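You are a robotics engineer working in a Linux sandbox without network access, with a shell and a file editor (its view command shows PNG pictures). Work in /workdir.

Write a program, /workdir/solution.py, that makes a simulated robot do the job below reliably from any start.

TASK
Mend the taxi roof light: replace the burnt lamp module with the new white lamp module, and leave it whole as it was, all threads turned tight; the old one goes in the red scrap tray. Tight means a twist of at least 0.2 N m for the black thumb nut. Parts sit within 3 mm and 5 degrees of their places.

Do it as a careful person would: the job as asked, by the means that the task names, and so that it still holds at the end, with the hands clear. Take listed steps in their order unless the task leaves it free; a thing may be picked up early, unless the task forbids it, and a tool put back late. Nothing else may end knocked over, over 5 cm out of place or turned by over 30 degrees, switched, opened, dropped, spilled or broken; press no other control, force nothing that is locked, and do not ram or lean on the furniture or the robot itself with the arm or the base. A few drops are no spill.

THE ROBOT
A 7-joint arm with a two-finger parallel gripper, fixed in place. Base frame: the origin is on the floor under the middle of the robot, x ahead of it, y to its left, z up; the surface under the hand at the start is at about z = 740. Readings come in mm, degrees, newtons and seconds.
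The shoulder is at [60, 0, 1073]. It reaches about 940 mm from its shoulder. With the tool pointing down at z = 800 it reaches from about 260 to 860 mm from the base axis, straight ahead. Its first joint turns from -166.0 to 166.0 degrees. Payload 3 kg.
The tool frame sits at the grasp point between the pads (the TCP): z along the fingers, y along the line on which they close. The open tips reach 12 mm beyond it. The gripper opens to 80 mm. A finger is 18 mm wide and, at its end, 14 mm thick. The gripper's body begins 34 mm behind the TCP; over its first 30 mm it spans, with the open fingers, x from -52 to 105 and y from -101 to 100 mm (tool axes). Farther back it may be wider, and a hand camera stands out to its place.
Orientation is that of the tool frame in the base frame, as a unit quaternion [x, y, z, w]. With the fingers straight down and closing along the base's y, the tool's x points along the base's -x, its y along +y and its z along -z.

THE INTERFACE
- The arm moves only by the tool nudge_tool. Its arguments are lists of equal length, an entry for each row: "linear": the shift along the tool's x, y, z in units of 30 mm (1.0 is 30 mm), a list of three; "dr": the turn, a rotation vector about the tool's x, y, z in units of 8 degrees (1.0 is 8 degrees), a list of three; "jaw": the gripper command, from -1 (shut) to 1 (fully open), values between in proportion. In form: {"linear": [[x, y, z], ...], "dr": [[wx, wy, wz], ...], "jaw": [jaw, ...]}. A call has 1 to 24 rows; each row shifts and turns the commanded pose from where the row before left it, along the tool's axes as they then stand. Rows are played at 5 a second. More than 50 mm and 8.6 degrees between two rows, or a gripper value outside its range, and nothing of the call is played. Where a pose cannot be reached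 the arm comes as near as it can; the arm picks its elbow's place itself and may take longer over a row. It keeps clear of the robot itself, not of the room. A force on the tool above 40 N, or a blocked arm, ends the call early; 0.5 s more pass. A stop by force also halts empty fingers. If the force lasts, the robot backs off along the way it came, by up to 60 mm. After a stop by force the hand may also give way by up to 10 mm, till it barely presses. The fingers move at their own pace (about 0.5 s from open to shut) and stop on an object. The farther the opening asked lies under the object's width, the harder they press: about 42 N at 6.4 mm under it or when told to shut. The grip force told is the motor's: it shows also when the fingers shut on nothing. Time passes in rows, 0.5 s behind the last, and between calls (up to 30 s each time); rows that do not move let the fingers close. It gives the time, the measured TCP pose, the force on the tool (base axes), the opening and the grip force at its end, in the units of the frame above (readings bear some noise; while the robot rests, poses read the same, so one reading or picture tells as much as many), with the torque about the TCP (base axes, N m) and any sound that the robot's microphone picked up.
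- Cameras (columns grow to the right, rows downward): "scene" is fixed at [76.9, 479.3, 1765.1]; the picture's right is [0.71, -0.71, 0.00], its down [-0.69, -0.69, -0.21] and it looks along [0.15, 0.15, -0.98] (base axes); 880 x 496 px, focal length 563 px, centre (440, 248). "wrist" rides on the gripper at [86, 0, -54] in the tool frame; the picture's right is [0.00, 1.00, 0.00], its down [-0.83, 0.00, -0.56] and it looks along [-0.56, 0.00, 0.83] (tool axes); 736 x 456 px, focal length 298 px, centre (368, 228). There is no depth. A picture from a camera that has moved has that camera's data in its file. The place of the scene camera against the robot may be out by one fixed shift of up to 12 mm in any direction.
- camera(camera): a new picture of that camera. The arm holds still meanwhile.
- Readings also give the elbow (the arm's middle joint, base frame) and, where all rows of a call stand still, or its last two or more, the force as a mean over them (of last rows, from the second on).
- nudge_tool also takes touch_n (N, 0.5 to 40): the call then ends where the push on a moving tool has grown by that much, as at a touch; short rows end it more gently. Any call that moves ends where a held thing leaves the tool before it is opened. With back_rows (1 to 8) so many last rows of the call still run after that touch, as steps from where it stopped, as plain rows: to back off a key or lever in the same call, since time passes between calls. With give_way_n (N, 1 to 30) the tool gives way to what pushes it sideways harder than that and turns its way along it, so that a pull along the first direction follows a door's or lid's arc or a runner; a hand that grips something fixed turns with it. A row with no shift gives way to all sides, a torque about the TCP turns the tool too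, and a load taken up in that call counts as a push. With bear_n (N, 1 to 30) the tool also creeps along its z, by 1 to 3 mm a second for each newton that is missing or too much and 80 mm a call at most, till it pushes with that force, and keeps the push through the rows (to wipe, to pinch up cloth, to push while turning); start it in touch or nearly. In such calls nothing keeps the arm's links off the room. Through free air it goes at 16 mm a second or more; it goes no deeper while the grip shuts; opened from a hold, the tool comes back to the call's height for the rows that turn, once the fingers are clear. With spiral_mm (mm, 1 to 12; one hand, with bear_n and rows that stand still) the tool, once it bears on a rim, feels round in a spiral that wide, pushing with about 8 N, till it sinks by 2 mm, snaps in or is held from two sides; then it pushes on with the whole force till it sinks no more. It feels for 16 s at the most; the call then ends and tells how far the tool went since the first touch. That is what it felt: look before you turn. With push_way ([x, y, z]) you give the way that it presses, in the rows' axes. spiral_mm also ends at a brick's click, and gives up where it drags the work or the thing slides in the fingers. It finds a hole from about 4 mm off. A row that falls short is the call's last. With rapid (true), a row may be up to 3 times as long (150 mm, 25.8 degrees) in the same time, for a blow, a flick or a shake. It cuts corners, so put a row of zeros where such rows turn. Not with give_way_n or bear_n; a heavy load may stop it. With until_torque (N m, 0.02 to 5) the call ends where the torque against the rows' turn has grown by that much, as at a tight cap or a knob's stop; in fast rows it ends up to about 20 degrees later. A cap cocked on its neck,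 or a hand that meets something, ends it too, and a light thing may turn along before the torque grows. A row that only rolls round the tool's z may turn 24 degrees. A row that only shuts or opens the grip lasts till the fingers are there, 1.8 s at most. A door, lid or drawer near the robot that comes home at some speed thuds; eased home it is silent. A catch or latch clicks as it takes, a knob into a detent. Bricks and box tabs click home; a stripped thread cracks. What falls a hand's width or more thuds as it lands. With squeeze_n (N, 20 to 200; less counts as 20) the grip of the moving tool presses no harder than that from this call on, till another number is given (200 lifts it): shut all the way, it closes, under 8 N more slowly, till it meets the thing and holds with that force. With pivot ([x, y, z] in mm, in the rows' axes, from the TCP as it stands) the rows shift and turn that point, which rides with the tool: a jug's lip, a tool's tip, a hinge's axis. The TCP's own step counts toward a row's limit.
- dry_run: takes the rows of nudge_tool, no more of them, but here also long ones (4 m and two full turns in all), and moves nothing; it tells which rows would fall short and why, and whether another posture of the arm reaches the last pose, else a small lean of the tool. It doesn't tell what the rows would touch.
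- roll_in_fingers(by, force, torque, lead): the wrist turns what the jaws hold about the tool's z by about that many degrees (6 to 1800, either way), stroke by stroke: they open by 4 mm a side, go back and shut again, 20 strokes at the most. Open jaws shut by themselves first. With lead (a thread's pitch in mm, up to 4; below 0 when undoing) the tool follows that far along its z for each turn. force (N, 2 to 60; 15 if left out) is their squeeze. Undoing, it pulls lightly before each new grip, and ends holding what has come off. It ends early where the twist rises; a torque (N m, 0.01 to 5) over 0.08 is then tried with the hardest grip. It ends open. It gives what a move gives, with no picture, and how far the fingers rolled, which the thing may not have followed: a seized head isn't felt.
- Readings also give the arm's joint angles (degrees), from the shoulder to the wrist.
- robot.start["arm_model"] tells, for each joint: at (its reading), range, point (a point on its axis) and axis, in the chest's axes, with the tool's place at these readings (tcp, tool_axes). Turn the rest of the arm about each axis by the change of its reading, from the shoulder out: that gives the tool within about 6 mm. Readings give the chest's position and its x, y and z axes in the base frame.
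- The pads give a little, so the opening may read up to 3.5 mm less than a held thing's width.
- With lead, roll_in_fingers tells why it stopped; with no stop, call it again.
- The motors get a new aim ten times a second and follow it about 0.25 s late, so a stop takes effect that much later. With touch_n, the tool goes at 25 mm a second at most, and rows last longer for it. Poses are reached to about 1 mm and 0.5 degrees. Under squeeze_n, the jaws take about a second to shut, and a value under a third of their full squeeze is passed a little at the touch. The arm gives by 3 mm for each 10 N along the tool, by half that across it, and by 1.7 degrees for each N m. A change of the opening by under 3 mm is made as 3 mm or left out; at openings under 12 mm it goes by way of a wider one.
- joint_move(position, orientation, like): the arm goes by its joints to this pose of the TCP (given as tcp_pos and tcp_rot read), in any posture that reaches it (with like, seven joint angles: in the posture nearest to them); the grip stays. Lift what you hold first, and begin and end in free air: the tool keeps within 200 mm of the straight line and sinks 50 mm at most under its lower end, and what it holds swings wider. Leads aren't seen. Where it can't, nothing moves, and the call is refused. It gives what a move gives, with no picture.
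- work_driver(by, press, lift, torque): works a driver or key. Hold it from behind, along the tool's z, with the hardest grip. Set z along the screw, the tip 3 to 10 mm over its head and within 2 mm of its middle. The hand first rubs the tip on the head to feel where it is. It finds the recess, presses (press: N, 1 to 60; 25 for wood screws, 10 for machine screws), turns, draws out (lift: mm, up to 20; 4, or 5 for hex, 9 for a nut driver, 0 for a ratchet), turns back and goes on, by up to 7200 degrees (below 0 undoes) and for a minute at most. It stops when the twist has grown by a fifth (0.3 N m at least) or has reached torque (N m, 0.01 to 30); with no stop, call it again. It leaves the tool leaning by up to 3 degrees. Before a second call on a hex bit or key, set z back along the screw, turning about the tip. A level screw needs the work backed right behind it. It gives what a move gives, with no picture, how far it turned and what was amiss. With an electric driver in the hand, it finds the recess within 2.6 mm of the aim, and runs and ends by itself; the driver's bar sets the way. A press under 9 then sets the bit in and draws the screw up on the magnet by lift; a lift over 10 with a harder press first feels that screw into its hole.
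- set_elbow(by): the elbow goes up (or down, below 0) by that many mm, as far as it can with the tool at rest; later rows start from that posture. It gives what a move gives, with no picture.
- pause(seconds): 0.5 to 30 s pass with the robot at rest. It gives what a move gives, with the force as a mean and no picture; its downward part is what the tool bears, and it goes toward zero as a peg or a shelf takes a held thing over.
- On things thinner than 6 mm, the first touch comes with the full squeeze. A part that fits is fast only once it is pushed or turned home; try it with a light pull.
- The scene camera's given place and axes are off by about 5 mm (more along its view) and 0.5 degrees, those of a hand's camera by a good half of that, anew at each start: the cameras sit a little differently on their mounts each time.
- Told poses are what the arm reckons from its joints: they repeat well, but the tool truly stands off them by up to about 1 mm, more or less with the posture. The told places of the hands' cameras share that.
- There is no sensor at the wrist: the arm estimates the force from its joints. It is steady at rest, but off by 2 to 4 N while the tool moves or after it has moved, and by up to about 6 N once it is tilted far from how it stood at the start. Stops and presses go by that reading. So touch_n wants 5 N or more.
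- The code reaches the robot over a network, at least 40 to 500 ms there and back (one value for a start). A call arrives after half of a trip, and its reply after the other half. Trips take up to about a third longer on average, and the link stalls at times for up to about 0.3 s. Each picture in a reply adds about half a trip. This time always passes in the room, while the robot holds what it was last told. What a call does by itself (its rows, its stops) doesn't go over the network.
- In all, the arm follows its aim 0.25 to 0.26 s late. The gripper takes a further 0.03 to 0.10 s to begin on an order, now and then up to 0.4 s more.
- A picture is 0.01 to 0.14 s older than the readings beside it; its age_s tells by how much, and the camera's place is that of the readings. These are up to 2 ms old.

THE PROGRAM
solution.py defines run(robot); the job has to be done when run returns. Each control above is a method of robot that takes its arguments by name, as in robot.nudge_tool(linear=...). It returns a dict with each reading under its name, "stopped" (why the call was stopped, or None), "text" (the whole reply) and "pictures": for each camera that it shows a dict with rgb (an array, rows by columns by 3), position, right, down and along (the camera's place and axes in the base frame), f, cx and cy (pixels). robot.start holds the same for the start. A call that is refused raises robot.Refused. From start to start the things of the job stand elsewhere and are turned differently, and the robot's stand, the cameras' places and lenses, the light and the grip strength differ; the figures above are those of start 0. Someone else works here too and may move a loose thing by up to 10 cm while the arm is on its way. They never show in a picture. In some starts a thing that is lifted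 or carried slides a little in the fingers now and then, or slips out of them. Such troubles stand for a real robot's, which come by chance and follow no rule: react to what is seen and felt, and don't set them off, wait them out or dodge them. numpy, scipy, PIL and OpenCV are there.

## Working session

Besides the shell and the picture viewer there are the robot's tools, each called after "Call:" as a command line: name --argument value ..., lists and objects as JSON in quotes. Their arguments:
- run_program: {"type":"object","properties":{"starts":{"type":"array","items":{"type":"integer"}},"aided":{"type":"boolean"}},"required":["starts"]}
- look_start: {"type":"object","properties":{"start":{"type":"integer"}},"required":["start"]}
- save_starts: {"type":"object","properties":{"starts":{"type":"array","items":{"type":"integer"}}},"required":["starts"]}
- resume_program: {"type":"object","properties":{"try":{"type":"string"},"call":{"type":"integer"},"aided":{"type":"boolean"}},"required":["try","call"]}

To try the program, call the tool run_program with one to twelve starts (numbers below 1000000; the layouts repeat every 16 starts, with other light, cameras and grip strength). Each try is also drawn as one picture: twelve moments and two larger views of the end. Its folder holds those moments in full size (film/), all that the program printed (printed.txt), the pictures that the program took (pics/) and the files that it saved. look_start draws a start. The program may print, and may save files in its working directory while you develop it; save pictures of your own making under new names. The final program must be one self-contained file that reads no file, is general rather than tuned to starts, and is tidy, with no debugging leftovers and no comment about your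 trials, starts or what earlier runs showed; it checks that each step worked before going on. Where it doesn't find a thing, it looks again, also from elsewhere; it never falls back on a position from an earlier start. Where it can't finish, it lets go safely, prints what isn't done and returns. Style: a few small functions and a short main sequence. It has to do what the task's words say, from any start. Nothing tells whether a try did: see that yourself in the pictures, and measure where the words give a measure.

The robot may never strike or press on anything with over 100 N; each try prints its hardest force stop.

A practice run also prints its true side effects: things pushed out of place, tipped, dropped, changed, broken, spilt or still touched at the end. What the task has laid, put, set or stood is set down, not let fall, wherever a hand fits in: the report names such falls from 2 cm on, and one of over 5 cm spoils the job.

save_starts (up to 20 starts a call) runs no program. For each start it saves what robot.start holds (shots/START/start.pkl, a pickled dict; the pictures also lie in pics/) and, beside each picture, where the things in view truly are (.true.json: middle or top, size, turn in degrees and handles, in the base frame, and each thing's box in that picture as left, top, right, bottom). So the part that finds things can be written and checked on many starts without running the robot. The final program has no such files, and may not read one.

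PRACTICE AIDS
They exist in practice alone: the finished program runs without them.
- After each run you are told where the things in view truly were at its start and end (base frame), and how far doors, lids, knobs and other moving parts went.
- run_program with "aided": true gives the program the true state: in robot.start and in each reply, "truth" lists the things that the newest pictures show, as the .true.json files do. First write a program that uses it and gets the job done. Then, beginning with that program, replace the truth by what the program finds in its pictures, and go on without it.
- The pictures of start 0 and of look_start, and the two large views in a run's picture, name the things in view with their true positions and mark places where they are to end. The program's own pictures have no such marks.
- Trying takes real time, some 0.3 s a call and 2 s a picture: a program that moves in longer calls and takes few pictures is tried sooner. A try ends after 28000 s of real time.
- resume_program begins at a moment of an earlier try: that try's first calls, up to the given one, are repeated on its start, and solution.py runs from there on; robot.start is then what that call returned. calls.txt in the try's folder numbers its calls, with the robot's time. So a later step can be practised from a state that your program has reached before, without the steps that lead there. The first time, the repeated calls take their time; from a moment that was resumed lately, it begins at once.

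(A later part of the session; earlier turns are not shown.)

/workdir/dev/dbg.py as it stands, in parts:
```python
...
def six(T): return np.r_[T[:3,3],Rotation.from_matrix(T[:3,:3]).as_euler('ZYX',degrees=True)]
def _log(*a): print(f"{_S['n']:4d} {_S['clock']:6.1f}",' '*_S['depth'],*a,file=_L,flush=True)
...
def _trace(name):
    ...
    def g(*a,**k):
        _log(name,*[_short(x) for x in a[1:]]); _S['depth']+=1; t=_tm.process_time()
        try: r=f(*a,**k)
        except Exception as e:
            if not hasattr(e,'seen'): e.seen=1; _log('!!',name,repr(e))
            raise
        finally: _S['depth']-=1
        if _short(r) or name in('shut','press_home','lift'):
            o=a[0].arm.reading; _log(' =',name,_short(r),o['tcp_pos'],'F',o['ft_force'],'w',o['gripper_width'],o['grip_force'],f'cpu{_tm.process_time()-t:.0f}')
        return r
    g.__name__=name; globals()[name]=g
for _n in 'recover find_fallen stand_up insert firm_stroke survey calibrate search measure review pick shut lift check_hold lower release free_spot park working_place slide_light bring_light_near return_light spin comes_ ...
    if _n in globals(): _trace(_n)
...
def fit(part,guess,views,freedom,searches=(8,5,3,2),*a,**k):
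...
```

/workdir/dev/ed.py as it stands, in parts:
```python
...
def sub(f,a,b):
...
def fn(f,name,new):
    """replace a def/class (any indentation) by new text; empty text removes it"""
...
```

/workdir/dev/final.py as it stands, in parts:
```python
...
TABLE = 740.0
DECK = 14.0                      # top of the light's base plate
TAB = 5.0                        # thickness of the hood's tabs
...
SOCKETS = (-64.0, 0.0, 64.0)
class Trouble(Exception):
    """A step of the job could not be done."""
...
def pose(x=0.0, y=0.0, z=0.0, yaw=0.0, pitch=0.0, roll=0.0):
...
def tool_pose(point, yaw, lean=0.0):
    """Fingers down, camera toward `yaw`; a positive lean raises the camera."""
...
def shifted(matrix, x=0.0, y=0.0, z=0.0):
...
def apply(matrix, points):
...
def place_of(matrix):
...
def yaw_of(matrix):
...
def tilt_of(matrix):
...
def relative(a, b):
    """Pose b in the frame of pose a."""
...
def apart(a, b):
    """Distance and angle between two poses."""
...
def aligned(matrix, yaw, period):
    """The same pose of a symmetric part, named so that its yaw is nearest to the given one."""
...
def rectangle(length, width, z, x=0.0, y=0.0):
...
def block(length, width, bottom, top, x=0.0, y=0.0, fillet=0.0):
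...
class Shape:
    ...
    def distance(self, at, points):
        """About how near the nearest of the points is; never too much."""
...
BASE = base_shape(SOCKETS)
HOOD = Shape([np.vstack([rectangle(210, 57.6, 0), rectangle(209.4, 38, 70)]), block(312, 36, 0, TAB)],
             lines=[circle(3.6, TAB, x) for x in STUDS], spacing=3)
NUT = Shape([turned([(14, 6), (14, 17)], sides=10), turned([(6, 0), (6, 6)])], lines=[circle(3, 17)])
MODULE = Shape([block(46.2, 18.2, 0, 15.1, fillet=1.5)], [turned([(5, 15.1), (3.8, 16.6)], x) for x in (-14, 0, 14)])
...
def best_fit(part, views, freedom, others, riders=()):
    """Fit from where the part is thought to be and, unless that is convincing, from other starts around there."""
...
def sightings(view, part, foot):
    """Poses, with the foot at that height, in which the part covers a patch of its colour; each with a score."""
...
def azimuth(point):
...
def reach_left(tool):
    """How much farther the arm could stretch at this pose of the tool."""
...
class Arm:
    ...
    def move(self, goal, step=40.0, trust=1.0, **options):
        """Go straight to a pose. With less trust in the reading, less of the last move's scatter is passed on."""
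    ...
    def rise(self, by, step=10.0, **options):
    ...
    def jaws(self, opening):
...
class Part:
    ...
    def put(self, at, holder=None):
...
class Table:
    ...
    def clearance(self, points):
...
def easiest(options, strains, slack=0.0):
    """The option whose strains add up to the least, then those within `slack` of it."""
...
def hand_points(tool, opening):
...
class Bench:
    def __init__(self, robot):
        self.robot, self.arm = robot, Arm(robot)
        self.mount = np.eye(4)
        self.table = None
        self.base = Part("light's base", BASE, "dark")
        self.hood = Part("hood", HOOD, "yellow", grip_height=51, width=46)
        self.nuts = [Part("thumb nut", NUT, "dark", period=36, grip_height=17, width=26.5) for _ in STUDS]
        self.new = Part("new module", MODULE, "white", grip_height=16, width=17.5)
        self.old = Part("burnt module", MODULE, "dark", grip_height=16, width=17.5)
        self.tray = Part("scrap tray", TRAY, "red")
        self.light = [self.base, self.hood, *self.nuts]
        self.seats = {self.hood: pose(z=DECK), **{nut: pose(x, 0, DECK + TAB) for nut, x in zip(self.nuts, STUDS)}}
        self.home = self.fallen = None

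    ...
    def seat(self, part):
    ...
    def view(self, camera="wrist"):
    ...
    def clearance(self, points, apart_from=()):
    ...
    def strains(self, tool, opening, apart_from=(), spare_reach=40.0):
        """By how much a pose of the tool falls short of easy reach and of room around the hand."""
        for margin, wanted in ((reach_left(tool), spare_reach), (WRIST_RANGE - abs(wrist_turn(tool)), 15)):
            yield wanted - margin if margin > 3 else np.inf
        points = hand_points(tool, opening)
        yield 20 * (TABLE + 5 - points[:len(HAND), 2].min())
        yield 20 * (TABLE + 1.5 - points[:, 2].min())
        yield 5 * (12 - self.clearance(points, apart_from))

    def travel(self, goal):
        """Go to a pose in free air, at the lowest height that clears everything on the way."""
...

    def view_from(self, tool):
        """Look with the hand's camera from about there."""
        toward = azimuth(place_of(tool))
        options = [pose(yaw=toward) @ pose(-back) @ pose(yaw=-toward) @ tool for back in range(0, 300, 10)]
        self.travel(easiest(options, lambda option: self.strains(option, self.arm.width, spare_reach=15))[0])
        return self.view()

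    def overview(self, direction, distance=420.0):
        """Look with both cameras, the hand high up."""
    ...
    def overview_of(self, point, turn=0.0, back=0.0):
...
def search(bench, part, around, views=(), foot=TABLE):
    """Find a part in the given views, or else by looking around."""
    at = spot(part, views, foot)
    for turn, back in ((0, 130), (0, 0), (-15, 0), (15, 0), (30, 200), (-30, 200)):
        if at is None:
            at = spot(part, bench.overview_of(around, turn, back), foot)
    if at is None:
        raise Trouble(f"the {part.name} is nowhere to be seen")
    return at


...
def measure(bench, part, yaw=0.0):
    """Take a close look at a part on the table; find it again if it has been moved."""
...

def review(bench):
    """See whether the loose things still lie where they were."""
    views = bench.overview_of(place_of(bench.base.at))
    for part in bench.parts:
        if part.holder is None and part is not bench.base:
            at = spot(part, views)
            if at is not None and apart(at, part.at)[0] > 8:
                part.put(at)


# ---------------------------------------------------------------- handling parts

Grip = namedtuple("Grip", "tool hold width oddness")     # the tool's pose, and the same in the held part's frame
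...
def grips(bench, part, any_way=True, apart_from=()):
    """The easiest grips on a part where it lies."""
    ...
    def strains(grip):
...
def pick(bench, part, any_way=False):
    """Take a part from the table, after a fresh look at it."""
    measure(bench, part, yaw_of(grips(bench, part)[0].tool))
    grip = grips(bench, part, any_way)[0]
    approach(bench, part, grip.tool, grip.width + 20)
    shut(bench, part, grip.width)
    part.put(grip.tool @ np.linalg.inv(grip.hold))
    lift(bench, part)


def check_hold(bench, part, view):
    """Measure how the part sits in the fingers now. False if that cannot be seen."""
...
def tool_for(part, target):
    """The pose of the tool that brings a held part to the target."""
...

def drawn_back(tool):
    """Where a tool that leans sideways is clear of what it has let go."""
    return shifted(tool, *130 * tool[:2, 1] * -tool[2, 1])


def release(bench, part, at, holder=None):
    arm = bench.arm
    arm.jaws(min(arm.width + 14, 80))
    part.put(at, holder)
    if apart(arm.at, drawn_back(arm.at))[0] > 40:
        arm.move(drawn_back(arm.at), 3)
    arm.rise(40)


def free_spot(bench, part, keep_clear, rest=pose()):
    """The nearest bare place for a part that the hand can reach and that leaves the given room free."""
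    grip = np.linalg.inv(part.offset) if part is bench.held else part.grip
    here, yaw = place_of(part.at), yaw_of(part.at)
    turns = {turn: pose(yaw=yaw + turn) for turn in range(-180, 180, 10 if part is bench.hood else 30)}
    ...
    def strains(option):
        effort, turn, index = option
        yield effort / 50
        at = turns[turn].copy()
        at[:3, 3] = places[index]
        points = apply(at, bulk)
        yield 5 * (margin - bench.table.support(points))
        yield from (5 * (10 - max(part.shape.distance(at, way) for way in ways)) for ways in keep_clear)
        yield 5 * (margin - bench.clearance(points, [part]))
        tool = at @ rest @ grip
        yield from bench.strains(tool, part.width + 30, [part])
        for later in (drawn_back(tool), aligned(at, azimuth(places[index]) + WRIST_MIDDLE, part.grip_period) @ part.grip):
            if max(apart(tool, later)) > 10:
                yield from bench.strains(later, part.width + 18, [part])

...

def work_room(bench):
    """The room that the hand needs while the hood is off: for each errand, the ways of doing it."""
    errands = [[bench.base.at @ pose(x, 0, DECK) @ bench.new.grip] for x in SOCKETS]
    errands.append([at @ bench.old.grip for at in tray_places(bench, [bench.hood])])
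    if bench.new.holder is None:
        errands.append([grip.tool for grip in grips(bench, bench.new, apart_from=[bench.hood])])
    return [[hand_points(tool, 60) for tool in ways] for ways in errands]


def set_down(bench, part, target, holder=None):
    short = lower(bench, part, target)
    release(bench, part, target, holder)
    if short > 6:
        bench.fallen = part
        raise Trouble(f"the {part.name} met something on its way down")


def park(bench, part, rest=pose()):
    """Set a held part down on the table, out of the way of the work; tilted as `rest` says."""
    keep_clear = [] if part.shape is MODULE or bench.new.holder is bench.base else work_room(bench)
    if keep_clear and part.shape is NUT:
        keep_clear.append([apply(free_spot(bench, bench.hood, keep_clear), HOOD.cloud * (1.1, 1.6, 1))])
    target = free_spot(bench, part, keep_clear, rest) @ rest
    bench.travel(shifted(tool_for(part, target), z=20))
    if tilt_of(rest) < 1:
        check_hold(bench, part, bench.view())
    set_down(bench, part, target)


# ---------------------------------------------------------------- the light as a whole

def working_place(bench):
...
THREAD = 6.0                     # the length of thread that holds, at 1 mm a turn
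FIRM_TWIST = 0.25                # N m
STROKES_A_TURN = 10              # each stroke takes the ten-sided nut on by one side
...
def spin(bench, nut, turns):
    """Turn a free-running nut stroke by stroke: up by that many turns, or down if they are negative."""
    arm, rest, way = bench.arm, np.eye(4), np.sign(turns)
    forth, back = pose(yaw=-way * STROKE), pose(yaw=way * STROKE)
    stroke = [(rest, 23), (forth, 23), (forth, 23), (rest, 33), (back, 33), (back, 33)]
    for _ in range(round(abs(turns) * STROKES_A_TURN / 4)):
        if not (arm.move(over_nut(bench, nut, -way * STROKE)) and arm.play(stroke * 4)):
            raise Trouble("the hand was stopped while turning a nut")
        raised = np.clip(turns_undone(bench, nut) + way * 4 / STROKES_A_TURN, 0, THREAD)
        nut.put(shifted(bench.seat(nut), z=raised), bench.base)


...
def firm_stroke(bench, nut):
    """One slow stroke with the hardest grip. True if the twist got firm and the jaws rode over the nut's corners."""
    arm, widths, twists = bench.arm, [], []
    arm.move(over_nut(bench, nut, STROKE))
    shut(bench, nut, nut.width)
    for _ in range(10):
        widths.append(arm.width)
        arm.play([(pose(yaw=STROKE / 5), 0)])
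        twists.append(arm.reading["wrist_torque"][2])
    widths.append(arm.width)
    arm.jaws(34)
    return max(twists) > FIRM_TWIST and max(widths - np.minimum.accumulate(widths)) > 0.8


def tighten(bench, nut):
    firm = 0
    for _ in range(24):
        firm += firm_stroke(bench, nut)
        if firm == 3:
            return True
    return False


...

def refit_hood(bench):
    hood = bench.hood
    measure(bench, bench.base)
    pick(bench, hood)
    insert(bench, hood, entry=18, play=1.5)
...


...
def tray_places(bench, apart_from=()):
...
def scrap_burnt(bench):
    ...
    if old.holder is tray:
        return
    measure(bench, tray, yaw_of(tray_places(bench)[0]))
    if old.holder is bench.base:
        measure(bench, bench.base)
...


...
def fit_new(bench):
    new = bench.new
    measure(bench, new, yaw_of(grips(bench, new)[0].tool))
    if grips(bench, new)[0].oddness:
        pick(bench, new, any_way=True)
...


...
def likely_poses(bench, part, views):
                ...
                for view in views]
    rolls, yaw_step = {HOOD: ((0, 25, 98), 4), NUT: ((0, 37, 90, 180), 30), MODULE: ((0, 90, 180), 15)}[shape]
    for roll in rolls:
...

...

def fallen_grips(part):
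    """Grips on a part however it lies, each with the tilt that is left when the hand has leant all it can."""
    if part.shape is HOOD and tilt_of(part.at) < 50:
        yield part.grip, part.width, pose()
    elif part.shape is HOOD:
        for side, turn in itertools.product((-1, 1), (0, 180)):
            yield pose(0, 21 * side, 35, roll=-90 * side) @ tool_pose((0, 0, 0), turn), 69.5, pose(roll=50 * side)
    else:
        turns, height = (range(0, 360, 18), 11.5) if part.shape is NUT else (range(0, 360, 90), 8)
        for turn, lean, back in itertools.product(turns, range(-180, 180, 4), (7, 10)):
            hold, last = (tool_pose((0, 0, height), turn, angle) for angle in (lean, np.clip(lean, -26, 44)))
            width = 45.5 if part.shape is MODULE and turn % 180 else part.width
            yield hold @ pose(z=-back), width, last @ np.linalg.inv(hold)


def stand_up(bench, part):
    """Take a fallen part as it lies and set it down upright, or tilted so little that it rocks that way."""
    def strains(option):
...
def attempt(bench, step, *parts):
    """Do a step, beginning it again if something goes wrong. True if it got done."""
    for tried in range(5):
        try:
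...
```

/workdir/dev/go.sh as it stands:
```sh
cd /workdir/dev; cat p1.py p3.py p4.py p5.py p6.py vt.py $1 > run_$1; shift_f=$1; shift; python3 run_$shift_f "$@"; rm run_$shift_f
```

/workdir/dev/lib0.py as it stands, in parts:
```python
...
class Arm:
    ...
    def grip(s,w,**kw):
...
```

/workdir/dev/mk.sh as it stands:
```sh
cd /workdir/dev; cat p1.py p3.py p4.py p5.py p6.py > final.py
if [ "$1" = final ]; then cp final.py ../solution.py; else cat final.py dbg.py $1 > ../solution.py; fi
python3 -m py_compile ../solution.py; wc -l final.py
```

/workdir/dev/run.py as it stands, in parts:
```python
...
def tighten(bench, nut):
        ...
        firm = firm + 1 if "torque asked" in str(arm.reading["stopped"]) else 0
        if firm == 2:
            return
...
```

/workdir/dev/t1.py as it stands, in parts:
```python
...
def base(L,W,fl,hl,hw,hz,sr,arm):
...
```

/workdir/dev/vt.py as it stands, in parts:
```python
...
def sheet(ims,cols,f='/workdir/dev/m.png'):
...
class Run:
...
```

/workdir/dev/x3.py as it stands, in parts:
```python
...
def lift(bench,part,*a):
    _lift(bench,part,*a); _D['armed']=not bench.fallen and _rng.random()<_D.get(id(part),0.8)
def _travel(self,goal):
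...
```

```bash
cd /workdir/runs; sed -n '229,233p;294,297p' 018_start48/calls.txt | cut -c1-300; ls 018_start48/film; awk '/remove_hood/{f=1} /find_burnt/{f=0} f' 018_start38/log.txt | cut -c1-200; awk '/refit_hood/{f=1} /refit_nut/{f=0} f' 018_start58/log.txt | cut -c1-200
```

```text
229 508.5 s nudge_tool
230 509.3 s nudge_tool
231 510.7 s nudge_tool
232 511.7 s nudge_tool
233 513.2 s nudge_tool
294 673.2 s nudge_tool
295 674.0 s nudge_tool
296 675.4 s nudge_tool
297 676.4 s nudge_tool
00_0s.png
01_20s.png
02_45s.png
03_85s.png
04_139s.png
05_175s.png
06_245s.png
07_314s.png
08_424s.png
09_600s.png
10_675s.png
11_766s.png
 181  440.8  remove_hood
 181  440.8   review
 185  446.1   measure light's base
 190  454.0     fit light's base 0.97 d [0.78 0.2  0.   0.06 0.   0.  ] v [188, 190] truth-est [-0.7  0.1  9. ] -0.4 tilt 0
 194  457.8   confirm light's base
 194  457.8    fit light's base 1.00 d [-0.39 -0.18  0.13 -0.01  0.    0.  ] v [194] truth-est [-0.3  0.3  8.9] -0.4 tilt 0
 200  464.8   shut hood 46
 201  466.3    = shut  [220.7, 589.2, 804.5] F [-1.3, 0.3, -0.5] w 46.0 43.8 cpu0
 201  466.3   lift hood
 202  468.0    = lift  [220.7, 589.6, 829.6] F [-0.7, -0.5, -3.2] w 46.0 43.6 cpu0
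 202  468.0   park hood
 202  468.0    free_spot hood  [0. 0. 0. 0. 0. 0.]
 202  468.0     = free_spot [240.   450.   740.     4.26   0.     0.  ] [220.7, 589.6, 829.6] F [-0.7, -0.5, -3.2] w 46.0 43.6 cpu4
 204  473.9      * nudge_tool {'stopped': 'stopped in row 1: the held thing left the tool; the commanded pose is now the measured one'} [221.1, 589.2, 838.3] F [-0.7, 0.4, 0.2] w 0.0
 204  473.9    !! park Trouble('the hood slipped out of the fingers')
 204  473.9  let_go
 206  476.6  recover
 206  476.6   find_fallen hood
 221  518.1    FALLEN hood [221. 589. 789.] tilt 0 truth (array([-0., -0.,  0.]), 0)
 221  518.1   stand_up hood
 225  532.9    confirm hood
 225  532.9     fit hood 0.95 d [-0.22  0.1   0.24  0.04  0.   -0.  ] v [225] truth-est [-0.2 -0.4 -0. ] -0.5 tilt 0
 231  539.9    shut hood 46
 232  541.4     = shut  [221.9, 589.8, 805.4] F [-1.3, -0.8, 2.4] w 45.6 44.2 cpu0
 232  541.4    lift hood
 233  543.1     = lift  [221.5, 589.4, 829.7] F [-1.3, -0.5, -3.2] w 45.6 44.2 cpu0
 233  543.1    park hood [0. 0. 0. 0. 0. 0.]
 233  543.1     free_spot hood  [0. 0. 0. 0. 0. 0.]
 233  543.1      = free_spot [240.  450.  740.    4.3   0.    0. ] [221.5, 589.4, 829.7] F [-1.3, -0.5, -3.2] w 45.6 44.2 cpu3
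 237  550.9     check_hold hood 
 237  550.9       fit hood 0.98 d [-0.    0.65  0.11  0.08 -0.03 -0.  ] v [237] truth-est [-0.4  0.   0.2] 0.5 tilt 0
 237  550.9      = check_hold True [241.0, 450.7, 811.3] F [0.9, -0.6, -0.7] w 45.6 43.6 cpu0
 237  550.9     lower hood [240.  450.  740.    4.3   0.    0. ]
 242  556.5      = lower 0.11 [241.1, 450.6, 791.6] F [-0.9, 0.7, 2.9] w 45.6 43.6 cpu0
 242  556.5     release hood [240.  450.  740.    4.3   0.    0. ] 
 244  559.5   find_fallen hood
 261  601.6    FALLEN hood [241. 451. 775.] tilt 0 truth (array([-1., -1.,  0.]), 0)
 261  601.6  remove_hood
 301  673.4  refit_hood
 301  673.4   measure light's base
 306  679.5     fit light's base 0.93 d [-0.32  0.16  0.    0.07  0.    0.  ] v [304, 306] truth-est [-0.5 -0.1  9. ] -0.1 tilt 0
 306  679.5   pick hood
 306  679.5    measure hood -41.91
 310  685.3      fit hood 0.98 d [0.19 0.17 0.   0.02 0.   0.  ] v [308, 310] truth-est [-0.3 -0.   0. ] -0.1 tilt 0
 314  690.1    confirm hood
 314  690.1     fit hood 0.99 d [-0.99 -0.02  0.04 -0.04  0.    0.  ] v [314] truth-est [ 0.5 -0.6 -0. ] -0.1 tilt 0
 320  698.5    shut hood 46
 321  700.3     = shut  [195.3, 509.4, 791.9] F [-1.2, 0.6, -0.6] w 45.7 35.0 cpu0
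 321  700.3    lift hood
 323  703.8       * nudge_tool {'stopped': "stopped in row 3: the force on the tool changed by as much as was asked; the commanded pose now lies on the row's line, as far along as the tool got"} [195.
 324  705.0     !! lift Trouble('the hood could not be lifted')
 324  705.0  let_go
 326  708.2  recover
 326  708.2   find_fallen hood
 341  752.5    FALLEN hood [196. 511. 775.] tilt 0 truth (array([ 0., -1., -0.]), 0)
 341  752.5   stand_up hood
 345  770.7    confirm hood
 345  770.7     fit hood 1.00 d [-1.21 -0.27 -0.01 -0.    0.    0.  ] v [345] truth-est [ 1.2 -1.1 -0. ] 0.3 tilt 0
 351  779.2    shut hood 46
 352  781.0     = shut  [195.8, 511.0, 791.2] F [-2.0, -0.6, -0.2] w 45.9 35.0 cpu0
 352  781.0    lift hood
 353  782.9     = lift  [196.2, 509.8, 815.7] F [-0.7, 1.3, -2.1] w 45.9 35.0 cpu0
 353  782.9    park hood [0. 0. 0. 0. 0. 0.]
 353  782.9     free_spot hood  [0. 0. 0. 0. 0. 0.]
 353  782.9      = free_spot [195.   510.   740.   -43.29   0.     0.  ] [196.2, 509.8, 815.7] F [-0.7, 1.3, -2.1] w 45.9 35.0 cpu0
 355  784.1     check_hold hood 
 355  784.1       fit hood 0.98 d [ 0.    0.56 -0.19  0.1  -0.1  -0.  ] v [355] truth-est [-0.7  0.3  0.8] 0.2 tilt 0
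 355  784.1      = check_hold True [194.3, 510.7, 811.6] F [-0.8, 1.5, -1.5] w 45.9 35.1 cpu0
 355  784.1     lower hood [195.   510.   740.   -43.29   0.     0.  ]
 360  791.4      = lower -0.16 [195.0, 509.8, 791.2] F [-0.3, -1.3, 3.3] w 45.9 35.6 cpu0
 360  791.4     release hood [195.   510.   740.   -43.29   0.     0.  ] 
 362  795.5   find_fallen hood
 377  840.7    FALLEN hood [195. 510. 775.] tilt 0 truth (array([-1., -0., -0.]), 0)
 377  840.7  refit_hood
 377  840.7   measure light's base
 382  861.1     fit light's base 0.92 d [ 0.03 -0.08  0.   -0.01  0.    0.  ] v [380, 382] truth-est [-0.4 -0.   9. ] -0.1 tilt 0
 382  861.1   pick hood
 382  861.1    measure hood -43.21
 386  866.9      fit hood 1.00 d [-0.19 -0.38  0.    0.01  0.    0.  ] v [384, 386] truth-est [-0.5 -0.4  0. ] 0.2 tilt 0
 390  872.4    confirm hood
 390  872.4     fit hood 1.00 d [-0.36  0.11 -0.15 -0.03  0.    0.  ] v [390] truth-est [-0.3 -0.7  0.1] 0.2 tilt 0
 395  880.5    shut hood 46
 396  882.3     = shut  [194.5, 510.2, 791.1] F [-1.2, 0.0, -0.9] w 45.9 35.3 cpu0
 396  882.3    lift hood
 397  884.1     = lift  [195.2, 510.4, 815.9] F [-0.2, 0.4, -1.3] w 45.9 34.7 cpu0
 397  884.1   insert hood
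 400  888.8    check_hold hood 
 400  888.8      fit hood 1.00 d [ 0.   -0.38 -0.62  0.02 -0.05 -0.  ] v [400] truth-est [ 0.2 -0.  -0.1] 0.2 tilt 0
 400  888.8     = check_hold True [233.1, 662.1, 834.8] F [-0.3, 0.6, -2.3] w 45.9 35.1 cpu0
 400  888.8    lower hood [232.42 662.03 754.   -41.89   0.     0.  ] 18
 405  898.5     = lower -0.32 [232.4, 662.5, 805.4] F [-1.7, 0.7, 2.3] w 45.9 34.9 cpu0
 405  898.5   release hood [232.42 662.03 754.   -41.89   0.     0.  ] light's base
```

View /workdir/runs/018_start48/film.png

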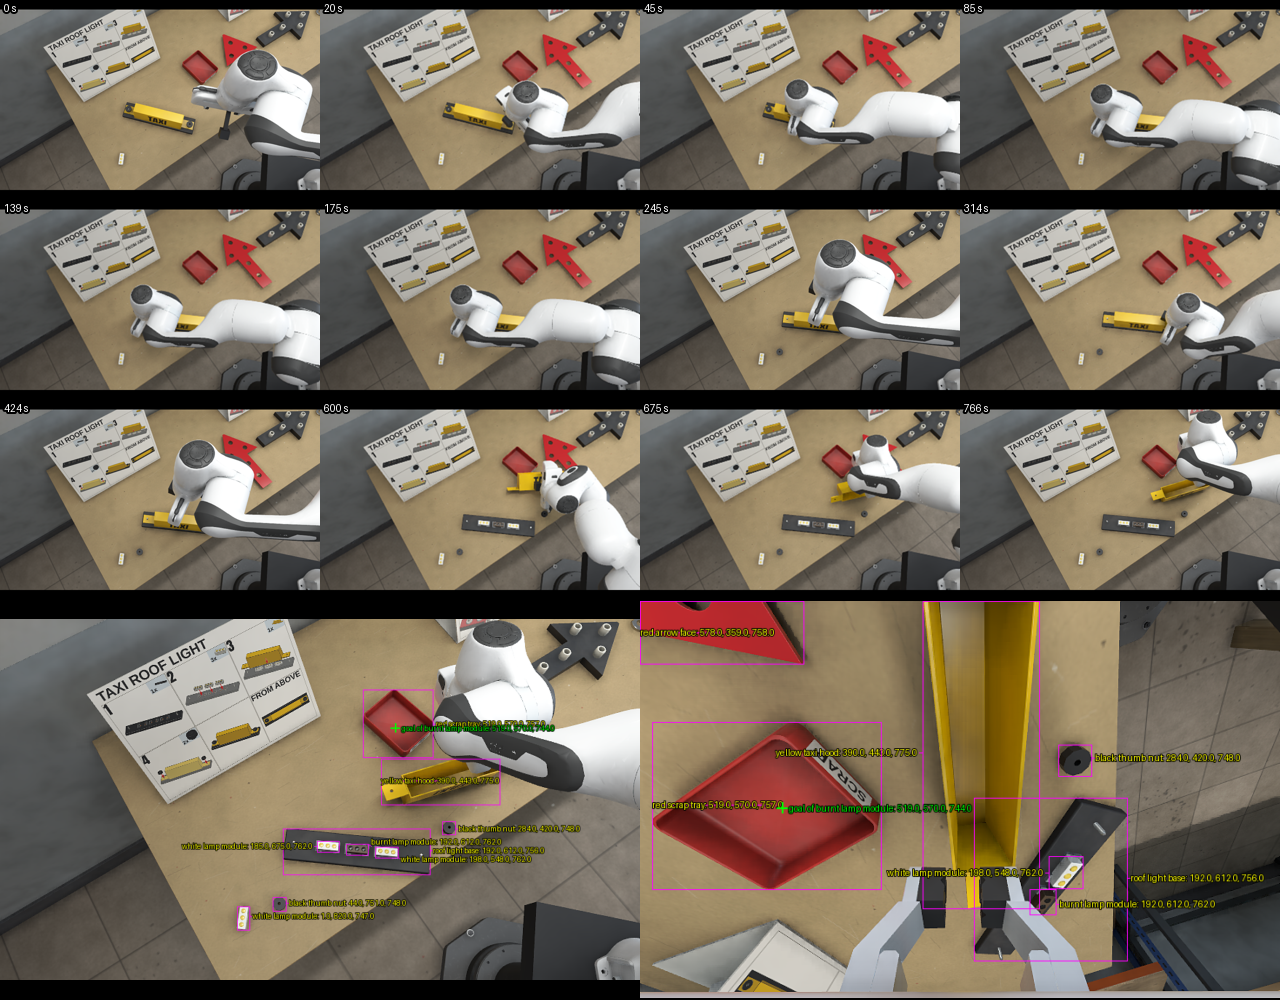

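```bash
cd /workdir/runs; awk '/fit_new/{f=1} /insert/{f=0} f' 018_start49/log.txt | cut -c1-160 | awk 'NR<24 || /search|measure|!!|shut/'; for s in 018_start*; do echo $s $(tail -1 $s/log.txt) $(grep -c "pick new" $s/log.txt) $(grep "= free_spot" $s/log.txt | sed 's/.*cpu//' | head -4); done
```

```text
 224  496.0  fit_new
 224  496.0   measure new module -7.32
 228  502.5     fit new module 0.97 d [-0.96 -0.1   0.   -0.16  0.    0.  ] v [228] truth-est [-0.1  0.1 -0.5] 0.5 tilt 0
 228  502.5   measure light's base
 233  507.6     fit light's base 0.95 d [-0.19 -0.13  0.    0.    0.    0.  ] v [231, 233] truth-est [0.6 0.1 9. ] 0.3 tilt 0
 233  507.6   pick new module
 233  507.6    measure new module -7.47
 236  511.4      fit new module 0.97 d [-0.07 -0.    0.   -0.1   0.    0.  ] v [236] truth-est [-0.1  0.1 -0.5] 0.6 tilt 0
 239  513.3    confirm new module
 239  513.3     fit new module 0.04 d [ 0.12 -0.33 -0.17  0.2   0.    0.  ] v [239] truth-est [58.  -3.2 -0.4] 1.4 tilt 0
 239  513.3    !! pick Trouble('the new module is no longer where it was')
 239  513.3  let_go
 241  516.0  fit_new
 241  516.0   measure new module -7.58
 243  516.9     fit new module 0.03 d [0.15 0.17 0.   5.27 0.   0.  ] v [243] truth-est [66.  -2.7 -0.5] -3.7 tilt 0
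 243  516.9     fit new module 0.08 d [ 9.06  2.44  0.   -4.82  0.    0.  ] v [243] truth-est [82.5  7.9 -0.5] 6.4 tilt 0
 243  516.9     fit new module 0.05 d [ 0.48  3.1   0.   12.55  0.    0.  ] v [243] truth-est [62.2 11.2 -0.5] -11.0 tilt 0
 243  516.9     fit new module 0.08 d [-2.66 -1.48  0.    1.37  0.    0.  ] v [243] truth-est [51.1 -2.4 -0.5] 0.2 tilt 0
 243  516.9     fit new module 0.02 d [ 3.3   4.95  0.   12.79  0.    0.  ] v [243] truth-est [62.5 -7.9 -0.5] -11.2 tilt 0
 243  516.9     fit new module 0.02 d [-0.16  5.46  0.    1.44  0.    0.  ] v [243] truth-est [71.  -8.5 -0.5] 0.1 tilt 0
 243  516.9     fit new module 0.04 d [-2.47  8.42  0.    8.52  0.    0.  ] v [243] truth-est [76.4  4.2 -0.5] -6.9 tilt 0
 243  516.9    search new module  
 243  516.9     = search [134.22 690.95 740.   173.55   0.     0.  ] [68.2, 694.3, 824.7] F [0.6, 1.5, 2.3] w 51.2 0.0 cpu0
 247  520.8    search new module  
 251  525.4     = search [133.34 690.3  740.   174.43   0.     0.  ] [120.3, 561.7, 1052.9] F [0.0, 0.2, 0.3] w 51.2 0.1 cpu0
 254  530.4    search new module  
 258  535.1     = search [133.71 690.67 740.   173.94   0.     0.  ] [120.4, 560.7, 1051.9] F [0.5, 0.1, 0.1] w 51.2 0.1 cpu0
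 258  535.1    !! measure Trouble('the new module could not be measured')
 260  538.3   measure new module -96.06
 263  541.6    measure new module -96.66
 274  552.0    shut new module 45.50
 275  553.6     = shut  [134.2, 692.9, 759.0] F [0.2, 0.8, 0.7] w 45.1 34.1 cpu0
 286  568.1   measure light's base
 291  572.9    measure new module -96.54
 303  585.8    shut new module 17.50
 304  586.8     = shut  [75.2, 705.7, 756.0] F [0.5, -1.7, 0.4] w 17.0 32.9 cpu0
018_start35 2761 4416.3 cpu 61.776924552 2 14 1 12 0
018_start38 687 1306.2 cpu 70.010295639 1 5 1 4 1
018_start40 613 1171.8 cpu 37.641992696 1 9 1 8 1
018_start41 735 1428.4 cpu 31.597057814 2 5 2 5 0
018_start43 620 1287.9 cpu 33.948187428 2 5 2 5 1
018_start47 671 1129.0 cpu 32.626023029 2 6 1 5 1
018_start48 329 765.9 cpu 144.440444168 0 3 2 3 0
018_start49 633 1149.6 cpu 26.714384745 3 3 1 3 1
018_start50 662 1327.5 cpu 25.984415606 2 4 1 4 1
018_start52 680 1187.4 cpu 42.264323635 2 10 1 8 1
018_start53 831 1203.3 cpu 39.144874893 6 4 5 3 1
018_start58 688 1486.6 cpu 73.623926672 2 4 1 4 0
```

```bash
cd /workdir/runs; awk '/fit_new/{f=1} /insert/{f=0} f' 018_start49/log.txt | cut -c1-160 | sed -n '24,50p'; cd ../dev; cat > b1.py <<'E'
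for s in (35,38,40,41,43,47,50,52,53,58):
    R=Run(18,s); F=[f for f in R.F if f[1]=='new module']; 
    ks=sorted({f[3][0] for f in F})[:3]; print(s,six(F[0][2]),[six(R.V[k]['tool']).round() for k in ks[2:]], round(reach_left(F[0][2]@R.b.new.grip)))
R=Run(18,49); ims=[]
for k in (243,247,254,263):
    v=R.view(k); ims.append(cv2.resize(v.image[:,:,::-1].clip(0,255).astype(np.uint8),(552,342)))
sheet(ims,2)
E
sh go.sh b1.py
```

```text
 247  520.8     fit new module 0.00 d [-0. -0.  0.  0.  0.  0.] v [247] truth-est [ 0.8  0.  -0.5] 0.4 tilt 0
 247  520.8     fit new module 0.00 d [-0. -0.  0.  0.  0.  0.] v [247] truth-est [ 7.9  9.7 -0.5] 0.4 tilt 0
 247  520.8     fit new module 0.00 d [-0. -0.  0.  0.  0.  0.] v [247] truth-est [-4.  11.  -0.5] 0.4 tilt 0
 247  520.8     fit new module 0.00 d [-0. -0.  0.  0.  0.  0.] v [247] truth-est [-11.1   1.4  -0.5] 0.4 tilt 0
 247  520.8     fit new module 0.00 d [-0. -0.  0.  0.  0.  0.] v [247] truth-est [-6.3 -9.6 -0.5] 0.4 tilt 0
 247  520.8     fit new module 0.00 d [-0. -0.  0.  0.  0.  0.] v [247] truth-est [  5.6 -11.   -0.5] 0.4 tilt 0
 247  520.8     fit new module 0.00 d [-0. -0.  0.  0.  0.  0.] v [247] truth-est [12.7 -1.3 -0.5] 0.4 tilt 0
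 247  520.8    search new module  
 251  525.4     = search [133.34 690.3  740.   174.43   0.     0.  ] [120.3, 561.7, 1052.9] F [0.0, 0.2, 0.3] w 51.2 0.1 cpu0
 254  530.4     fit new module 0.00 d [-0. -0.  0.  0.  0.  0.] v [254] truth-est [96.7 40.7 14.5] -13.4 tilt 0
 254  530.4     fit new module 0.00 d [-0. -0.  0.  0.  0.  0.] v [254] truth-est [103.6  50.5  14.5] -13.4 tilt 0
 254  530.4     fit new module 0.00 d [-0. -0.  0.  0.  0.  0.] v [254] truth-est [91.7 51.6 14.5] -13.4 tilt 0
 254  530.4     fit new module 0.00 d [-0. -0.  0.  0.  0.  0.] v [254] truth-est [84.7 41.9 14.5] -13.4 tilt 0
 254  530.4     fit new module 0.00 d [-0. -0.  0.  0.  0.  0.] v [254] truth-est [89.7 30.9 14.5] -13.4 tilt 0
 254  530.4     fit new module 0.00 d [-0. -0.  0.  0.  0.  0.] v [254] truth-est [101.6  29.8  14.5] -13.4 tilt 0
 254  530.4     fit new module 0.00 d [-0. -0.  0.  0.  0.  0.] v [254] truth-est [108.6  39.5  14.5] -13.4 tilt 0
 254  530.4    search new module  
 258  535.1     = search [133.71 690.67 740.   173.94   0.     0.  ] [120.4, 560.7, 1051.9] F [0.5, 0.1, 0.1] w 51.2 0.1 cpu0
 258  535.1    !! measure Trouble('the new module could not be measured')
 258  535.1  let_go
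 260  538.3  fit_new
 260  538.3   measure new module -96.06
 263  541.6     fit new module 0.97 d [-0.38 -0.36  0.   -0.59  0.    0.  ] v [263] truth-est [ 0.9  0.  -0.5] 0.7 tilt 0
 263  541.6   pick new module
 263  541.6    measure new module -96.66
 264  541.6      fit new module 0.98 d [ 0.1  -0.03  0.    0.12  0.    0.  ] v [264] truth-est [ 1.  -0.  -0.5] 0.5 tilt 0
 268  545.4    confirm new module
35 [133.37 819.54 740.   105.59   0.     0.  ] [array([ 124.,  805.,  795.,  -88.,   10., -180.])] -24
38 [147.27 758.67 740.   105.25   0.     0.  ] [array([147., 759., 791., -75.,  -0., 180.])] 34
40 [100.53 646.65 740.    53.28   0.     0.  ] [array([ 100.,  648.,  791., -127.,   -0.,  180.])] 148
41 [262.81 811.64 740.   104.97   0.     0.  ] [array([ 264.,  810.,  795.,  -75.,   24., -180.])] -38
43 [242.64 558.4  740.   161.75   0.     0.  ] [array([ 242.,  557.,  793., -108.,   10., -180.])] 208
47 [768.68 206.11 740.    72.61   0.     0.  ] [array([ 770.,  207.,  794.,  162.,    0., -180.])] 60
50 [ 79.4  823.15 740.    55.27   0.     0.  ] [array([  79.,  821.,  796., -125.,   18., -180.])] -25
52 [204.06 598.82 740.   117.58   0.     0.  ] [array([ 205.,  607.,  793., -144.,  -18., -180.])] 180
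53 [ 64.89 596.45 740.   146.53   0.     0.  ] [array([  65.,  597.,  794.,  -34.,  -10., -180.])] 199
58 [ 63.89 659.23 740.    66.49   0.     0.  ] [array([  62.,  659.,  794.,  -24.,  -10., -180.])] 137
```

View /workdir/dev/m.png

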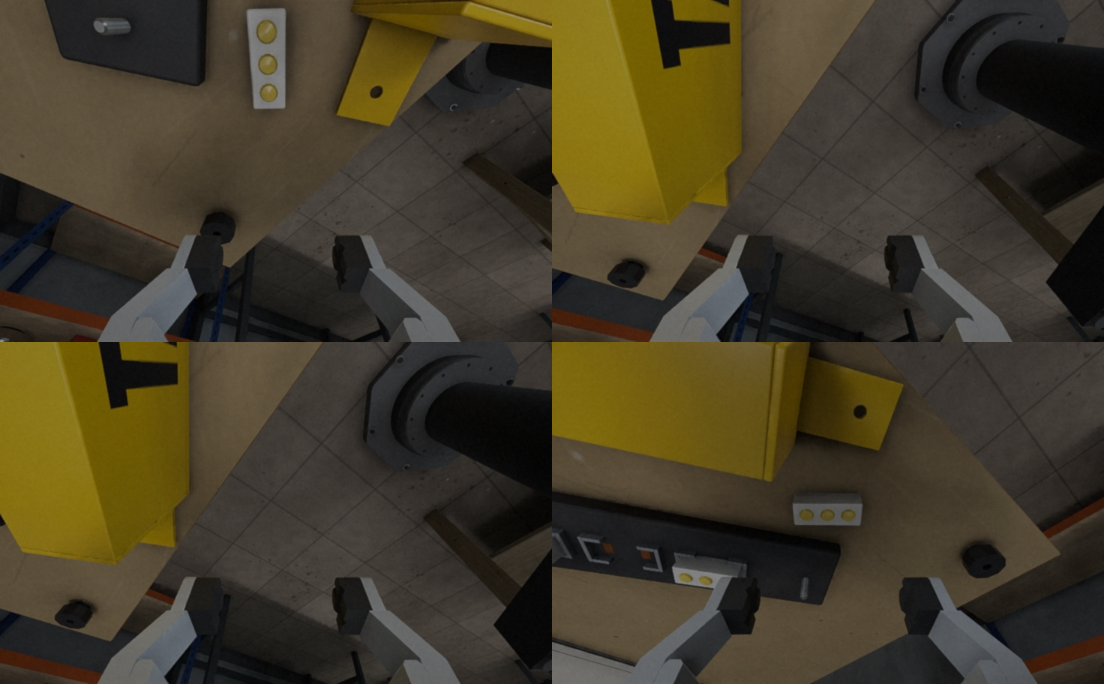

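```bash
cd /workdir/dev; cat > e10.py <<'E'
from ed import *
sub('p1','''rectangle(209.4, 38, 70)]), block(312, 36, 0, TAB)],
''','''rectangle(209.4, 38, 70)]), *(block(54, 36, 0, TAB, x) for x in (-129, 129))],
''')
fn('p5','view_from','''
    def view_from(self, tool):
        """Look with the hand's camera from there, or from higher up and nearer if need be."""
        inward = -pose(yaw=azimuth(place_of(tool)))[:2, 0]
        options = [shifted(tool, *back * inward, up) for back in range(0, 300, 10) for up in (0, 15, 35)]
        self.travel(easiest(options, lambda option: self.strains(option, self.arm.width, spare_reach=15))[0])
        return self.view()
''')
sub('p5','''        yield 5 * (12 - self.clearance(points, apart_from))
''','''        gap = self.clearance(points, apart_from)
        yield max(5 * (12 - gap), 100 * (4 - gap))
''')
fn('p5','spot','''
def spot(bench, part, views, foot=TABLE):
    """The best sighting of a part that is near its last place and is no other part; None if there is none."""
    others = [other for other in bench.parts if part not in (other, other.holder)]
    seen = [(score, at) for view in views for score, at in sightings(view, part, foot)
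            if (part.offset is None or apart(part.at, at)[0] < 160)
            and all(other.shape.distance(other.at, apply(at, [part.shape.middle])) > 6 for other in others)]
    score, at = max(seen, key=lambda sighting: sighting[0], default=(0, None))
    if score < 0.45:
        return None
    return at if part.offset is None else aligned(at, yaw_of(part.at), part.period)
''')
sub('p5','at = spot(part, views, foot)','at = spot(bench, part, views, foot)')
sub('p5','at = spot(part, bench.overview_of','at = spot(bench, part, bench.overview_of')
fn('p5','review','''
def review(bench):
    """See whether the loose things still lie where they were. The scene camera is the less exact one."""
    wrist, scene = bench.overview_of(place_of(bench.base.at))
    for part in bench.parts:
        if part.holder is None and part is not bench.base:
            at, doubt = spot(bench, part, [wrist]), 6
            if at is None:
                at, doubt = spot(bench, part, [scene]), 28
            if at is not None and apart(at, part.at)[0] > doubt:
                part.put(at)
''')
sub('p6','''    grip = grips(bench, part, any_way)[0]
    approach''','''    grip = grips(bench, part, any_way)[0]
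    if part is not bench.hood and HOOD.distance(bench.hood.at, hand_points(grip.tool, grip.width)) < 2:
        bench.astray = part
        raise Trouble(f"the {part.name} lies too near the hood")
    approach''')
fn('p6','drawn_back','''
def drawn_back(tool, share=1.0):
    """Where a tool that leans sideways is clear of what it has let go, or that share of the way."""
    return shifted(tool, *share * 90 * tool[:2, 1] * -tool[2, 1])
''')
fn('p6','release','''
def release(bench, part, at, holder=None):
    """Let go and rise. A part that stands on an edge is first drawn over its tipping point in a loose grip."""
    arm, tool, width = bench.arm, bench.arm.at, bench.arm.width
    if abs(tool[2, 1]) > 0.4:
        arm.jaws(width + 4.5)
        arm.move(drawn_back(tool, 0.3), 1.5)
    arm.jaws(min(width + 14, 80))
    if abs(tool[2, 1]) > 0.4:
        arm.move(drawn_back(tool), 2)
    part.put(at, holder)
    arm.rise(40)
''')
sub('p6','''        yield from (5 * (10 - max(part.shape.distance(at, way) for way in ways)) for ways in keep_clear)
''','''        yield from (5 * (15 - gap) for gap in room_left(part, at, keep_clear))
''')
fn('p6','work_room','''
def work_room(bench):
    """The room that the hand needs while the hood is off: for each errand, the ways of doing it."""
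    errands = [[bench.base.at @ pose(x, 0, DECK) @ bench.new.grip] for x in SOCKETS]
    if bench.old.holder is not bench.tray:
        errands.append([at @ bench.old.grip for at in tray_places(bench, [bench.hood])])
    fetches = grips(bench, bench.new, apart_from=[bench.hood])
    errands.append([grip.tool for grip in fetches if fetches[0].oddness or not grip.oddness])
    return [[hand_points(tool, 60) for tool in ways] for ways in errands]


def room_left(part, at, errands):
    """For each errand, how far a part that lay there would be from the best way of doing it."""
    return (max(part.shape.distance(at, way) for way in ways) for ways in errands)
''')
fn('p6','park','''
def park(bench, part, rest=pose()):
    """Set a held part down on the table, out of the way of the work; tilted as `rest` says."""
    level, keep_clear = tilt_of(rest) < 1, []
    if level and part in bench.light and bench.new.holder is None:
        keep_clear = work_room(bench)
        if part is not bench.hood:
            keep_clear.append([apply(free_spot(bench, bench.hood, keep_clear), HOOD.cloud * (1.1, 1.5, 1))])
    target = free_spot(bench, part, keep_clear, rest) @ rest
    bench.travel(shifted(tool_for(part, target), z=20))
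    if level:
        check_hold(bench, part, bench.view())
    set_down(bench, part, target)
''')
sub('p6','FIRM_TWIST = 0.25 ','FIRM_TWIST = 0.35 ')
sub('p6','[(rest, 23), (forth, 23), (forth, 23), (rest, 33)','[(rest, 19), (forth, 19), (forth, 19), (rest, 33)')
sub('p6','''    return max(twists) > FIRM_TWIST and max(widths - np.minimum.accumulate(widths)) > 0.8''','''    return np.ptp(twists) > FIRM_TWIST and max(widths - np.minimum.accumulate(widths)) > 0.55''')
sub('p6','if firm == 3:','if firm == 2:')
sub('p6','''def refit_hood(bench):''','''def make_room(bench):
    """Park the hood anew if things have been moved so that it is in the way."""
    hood = bench.hood
    review(bench)
    measure(bench, hood)
    if min(room_left(hood, hood.at, work_room(bench))) < 3:
        pick(bench, hood)
        park(bench, hood)


def refit_hood(bench):''')
sub('p6','''        return
    measure(bench, tray,''','''        return
    make_room(bench)
    measure(bench, tray,''')
sub('p6','''    new = bench.new
    measure''','''    new = bench.new
    make_room(bench)
    measure''')
sub('p6','HOOD: ((0, 25, 98), 4)','HOOD: ((0, 25, 98, 180), 4)')
fn('p6','fallen_grips','''
def fallen_grips(part):
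    """Grips on a part however it lies, each with the tilt that is left when the hand has leant all it can."""
    if part.shape is HOOD and tilt_of(part.at) < 50:
        yield part.grip, part.width, pose()
    elif part.shape is HOOD:
        for side, turn in itertools.product((-1, 1), (0, 180)):
            hand = tool_pose((0, 0, 0), turn)
            yield pose(0, 23 * side, 35, roll=-90 * side) @ hand, 69, pose(roll=45 * side)
            yield pose(z=12, roll=180) @ hand, 55.5, pose(roll=140 * side)
    else:
        turns, height = (range(0, 360, 18), 11.5) if part.shape is NUT else (range(0, 360, 90), 8)
        for turn, lean, back in itertools.product(turns, range(-180, 180, 4), (7, 10)):
            hold, last = (tool_pose((0, 0, height), turn, angle) for angle in (lean, np.clip(lean, -26, 44)))
            width = 45.5 if part.shape is MODULE and turn % 180 else part.width
            yield hold @ pose(z=-back), width, last @ np.linalg.inv(hold)
''')
sub('p6','for tried in range(5):','for tried in range(8):')
for f in ('p5','p6'):
    s=open(f+'.py').read().replace('bench.fallen','bench.astray').replace('self.fallen','self.astray'); open(f+'.py','w').write(s)
s=open('x3.py').read().replace('bench.fallen','bench.astray'); open('x3.py','w').write(s)
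s=open('dbg.py').read().replace("'recover find_fallen","'make_room recover find_fallen").replace("_log('!!',name,repr(e))","_log('!!',name,repr(e),'w',a[0].arm.width)"); open('dbg.py','w').write(s)
E
python3 e10.py; sh mk.sh
cat > b2.py <<'E'
import re
for s in (35,38,40,41,43,47,49,50,52,58):
    R=Run(18,s); L=open(R.dir+'/log.txt').read().split('\n'); out=[]
    for i,l in enumerate(L):
        m=re.search(r'spin thumb nut (-?6)',l)
        if m and len(out)<6:
            k=int(L[i-1].split()[0]); v=R.view(k); b=R.b
            nut=min(b.nuts,key=lambda n:np.linalg.norm(place_of(n.at)-place_of(v.tool)))
            b.base.put(fit(b.base,b.base.at,[v],(1,1,0,1,0,0))[0]); nut.put(b.seat(nut))
            at,q=best_fit(nut,[v],(0,0,4,15,0,0),[pose(z=z,yaw=y) for z in (0,6) for y in (0,18)])
            out.append(f"{m.group(1)}: {relative(b.seat(nut),at)[2,3]:.1f} ({q:.2f})")
    print(s,*out,sep='   ')
E
sh go.sh b2.py
```

```text
1347 final.py
35   6: 0.0 (0.00)   6: 0.3 (0.98)   -6: 0.0 (0.00)   6: 0.0 (0.00)   -6: 0.0 (0.00)   6: 0.0 (0.00)
38   6: 0.0 (0.00)   6: 0.3 (0.97)   -6: 0.0 (0.00)   -6: 6.3 (1.00)
40   6: 0.0 (0.00)   6: 0.4 (0.94)   -6: 6.0 (0.85)   -6: 6.3 (0.99)
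41   6: 0.0 (0.00)   6: 0.4 (0.89)   -6: 0.0 (0.00)   -6: 6.3 (1.00)
43   6: 0.0 (0.00)   6: 0.2 (0.99)   -6: 0.0 (0.00)   -6: 6.3 (1.00)
47   6: 0.0 (0.00)   6: -0.1 (0.95)   -6: 0.0 (0.00)   -6: 6.1 (0.99)
49   6: 0.0 (0.00)   6: 0.1 (0.90)   -6: 0.0 (0.00)   -6: 6.2 (1.00)
50   6: 0.0 (0.00)   6: 0.3 (0.90)   -6: 0.0 (0.00)   -6: 6.2 (1.00)
52   6: 0.0 (0.00)   6: 0.2 (0.91)   -6: 0.0 (0.00)   -6: 6.2 (1.00)
58   6: 0.0 (0.00)   6: 0.2 (1.00)   -6: 0.0 (0.00)   -6: 6.3 (1.00)
```

```bash
cd /workdir/dev; cat > b2.py <<'E'
import re
for s in (35,38,40,41,43,47,49,50,52,58):
    R=Run(18,s); L=open(R.dir+'/log.txt').read().split('\n'); out=[]
    for i,l in enumerate(L):
        m=re.search(r'spin thumb nut (-?6)',l)
        if m and len(out)<6:
            k=int(re.search(r'v \[(\d+)\]',L[i-3]).group(1)); v=R.view(k); b=R.b
            nut=min(b.nuts,key=lambda n:np.linalg.norm(place_of(n.at)-place_of(v.tool)))
            b.base.put([f[2] for f in R.F if f[3]==[k]][0]); nut.put(b.seat(nut))
            at,q=best_fit(nut,[v],(0,0,4,15,0,0),[pose(z=z,yaw=y) for z in (0,6) for y in (0,18)])
            out.append(f"{m.group(1)}: {relative(b.seat(nut),at)[2,3]:.1f} ({q:.2f})")
    print(s,*out,sep='   ')
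E
sh go.sh b2.py
```

```text
35   6: -0.2 (0.96)   6: -0.1 (1.00)   -6: 5.6 (1.00)   6: -0.2 (0.99)   -6: -0.5 (0.96)   6: -0.3 (0.93)
38   6: -0.2 (0.96)   6: -0.0 (0.96)   -6: 5.5 (0.96)   -6: 6.0 (0.99)
40   6: -0.5 (0.96)   6: -0.1 (0.96)   -6: 5.4 (1.00)   -6: 6.1 (0.99)
41   6: -0.4 (0.96)   6: -0.0 (1.00)   -6: 5.7 (1.00)   -6: 6.3 (0.98)
43   6: -0.4 (0.96)   6: 0.1 (0.99)   -6: 5.7 (0.99)   -6: 6.2 (1.00)
47   6: -0.6 (0.89)   6: -0.1 (0.95)   -6: 5.6 (1.00)   -6: 5.6 (1.00)
49   6: -0.0 (0.96)   6: -0.2 (0.96)   -6: 5.9 (1.00)   -6: 6.2 (0.99)
50   6: -0.6 (0.99)   6: 0.2 (0.99)   -6: 5.5 (0.98)   -6: 6.1 (0.99)
52   6: -0.4 (0.93)   6: -0.1 (0.92)   -6: 5.3 (0.99)   -6: 5.8 (1.00)
58   6: -0.3 (0.91)   6: 0.0 (0.96)   -6: 5.5 (0.99)   -6: 5.9 (1.00)
```

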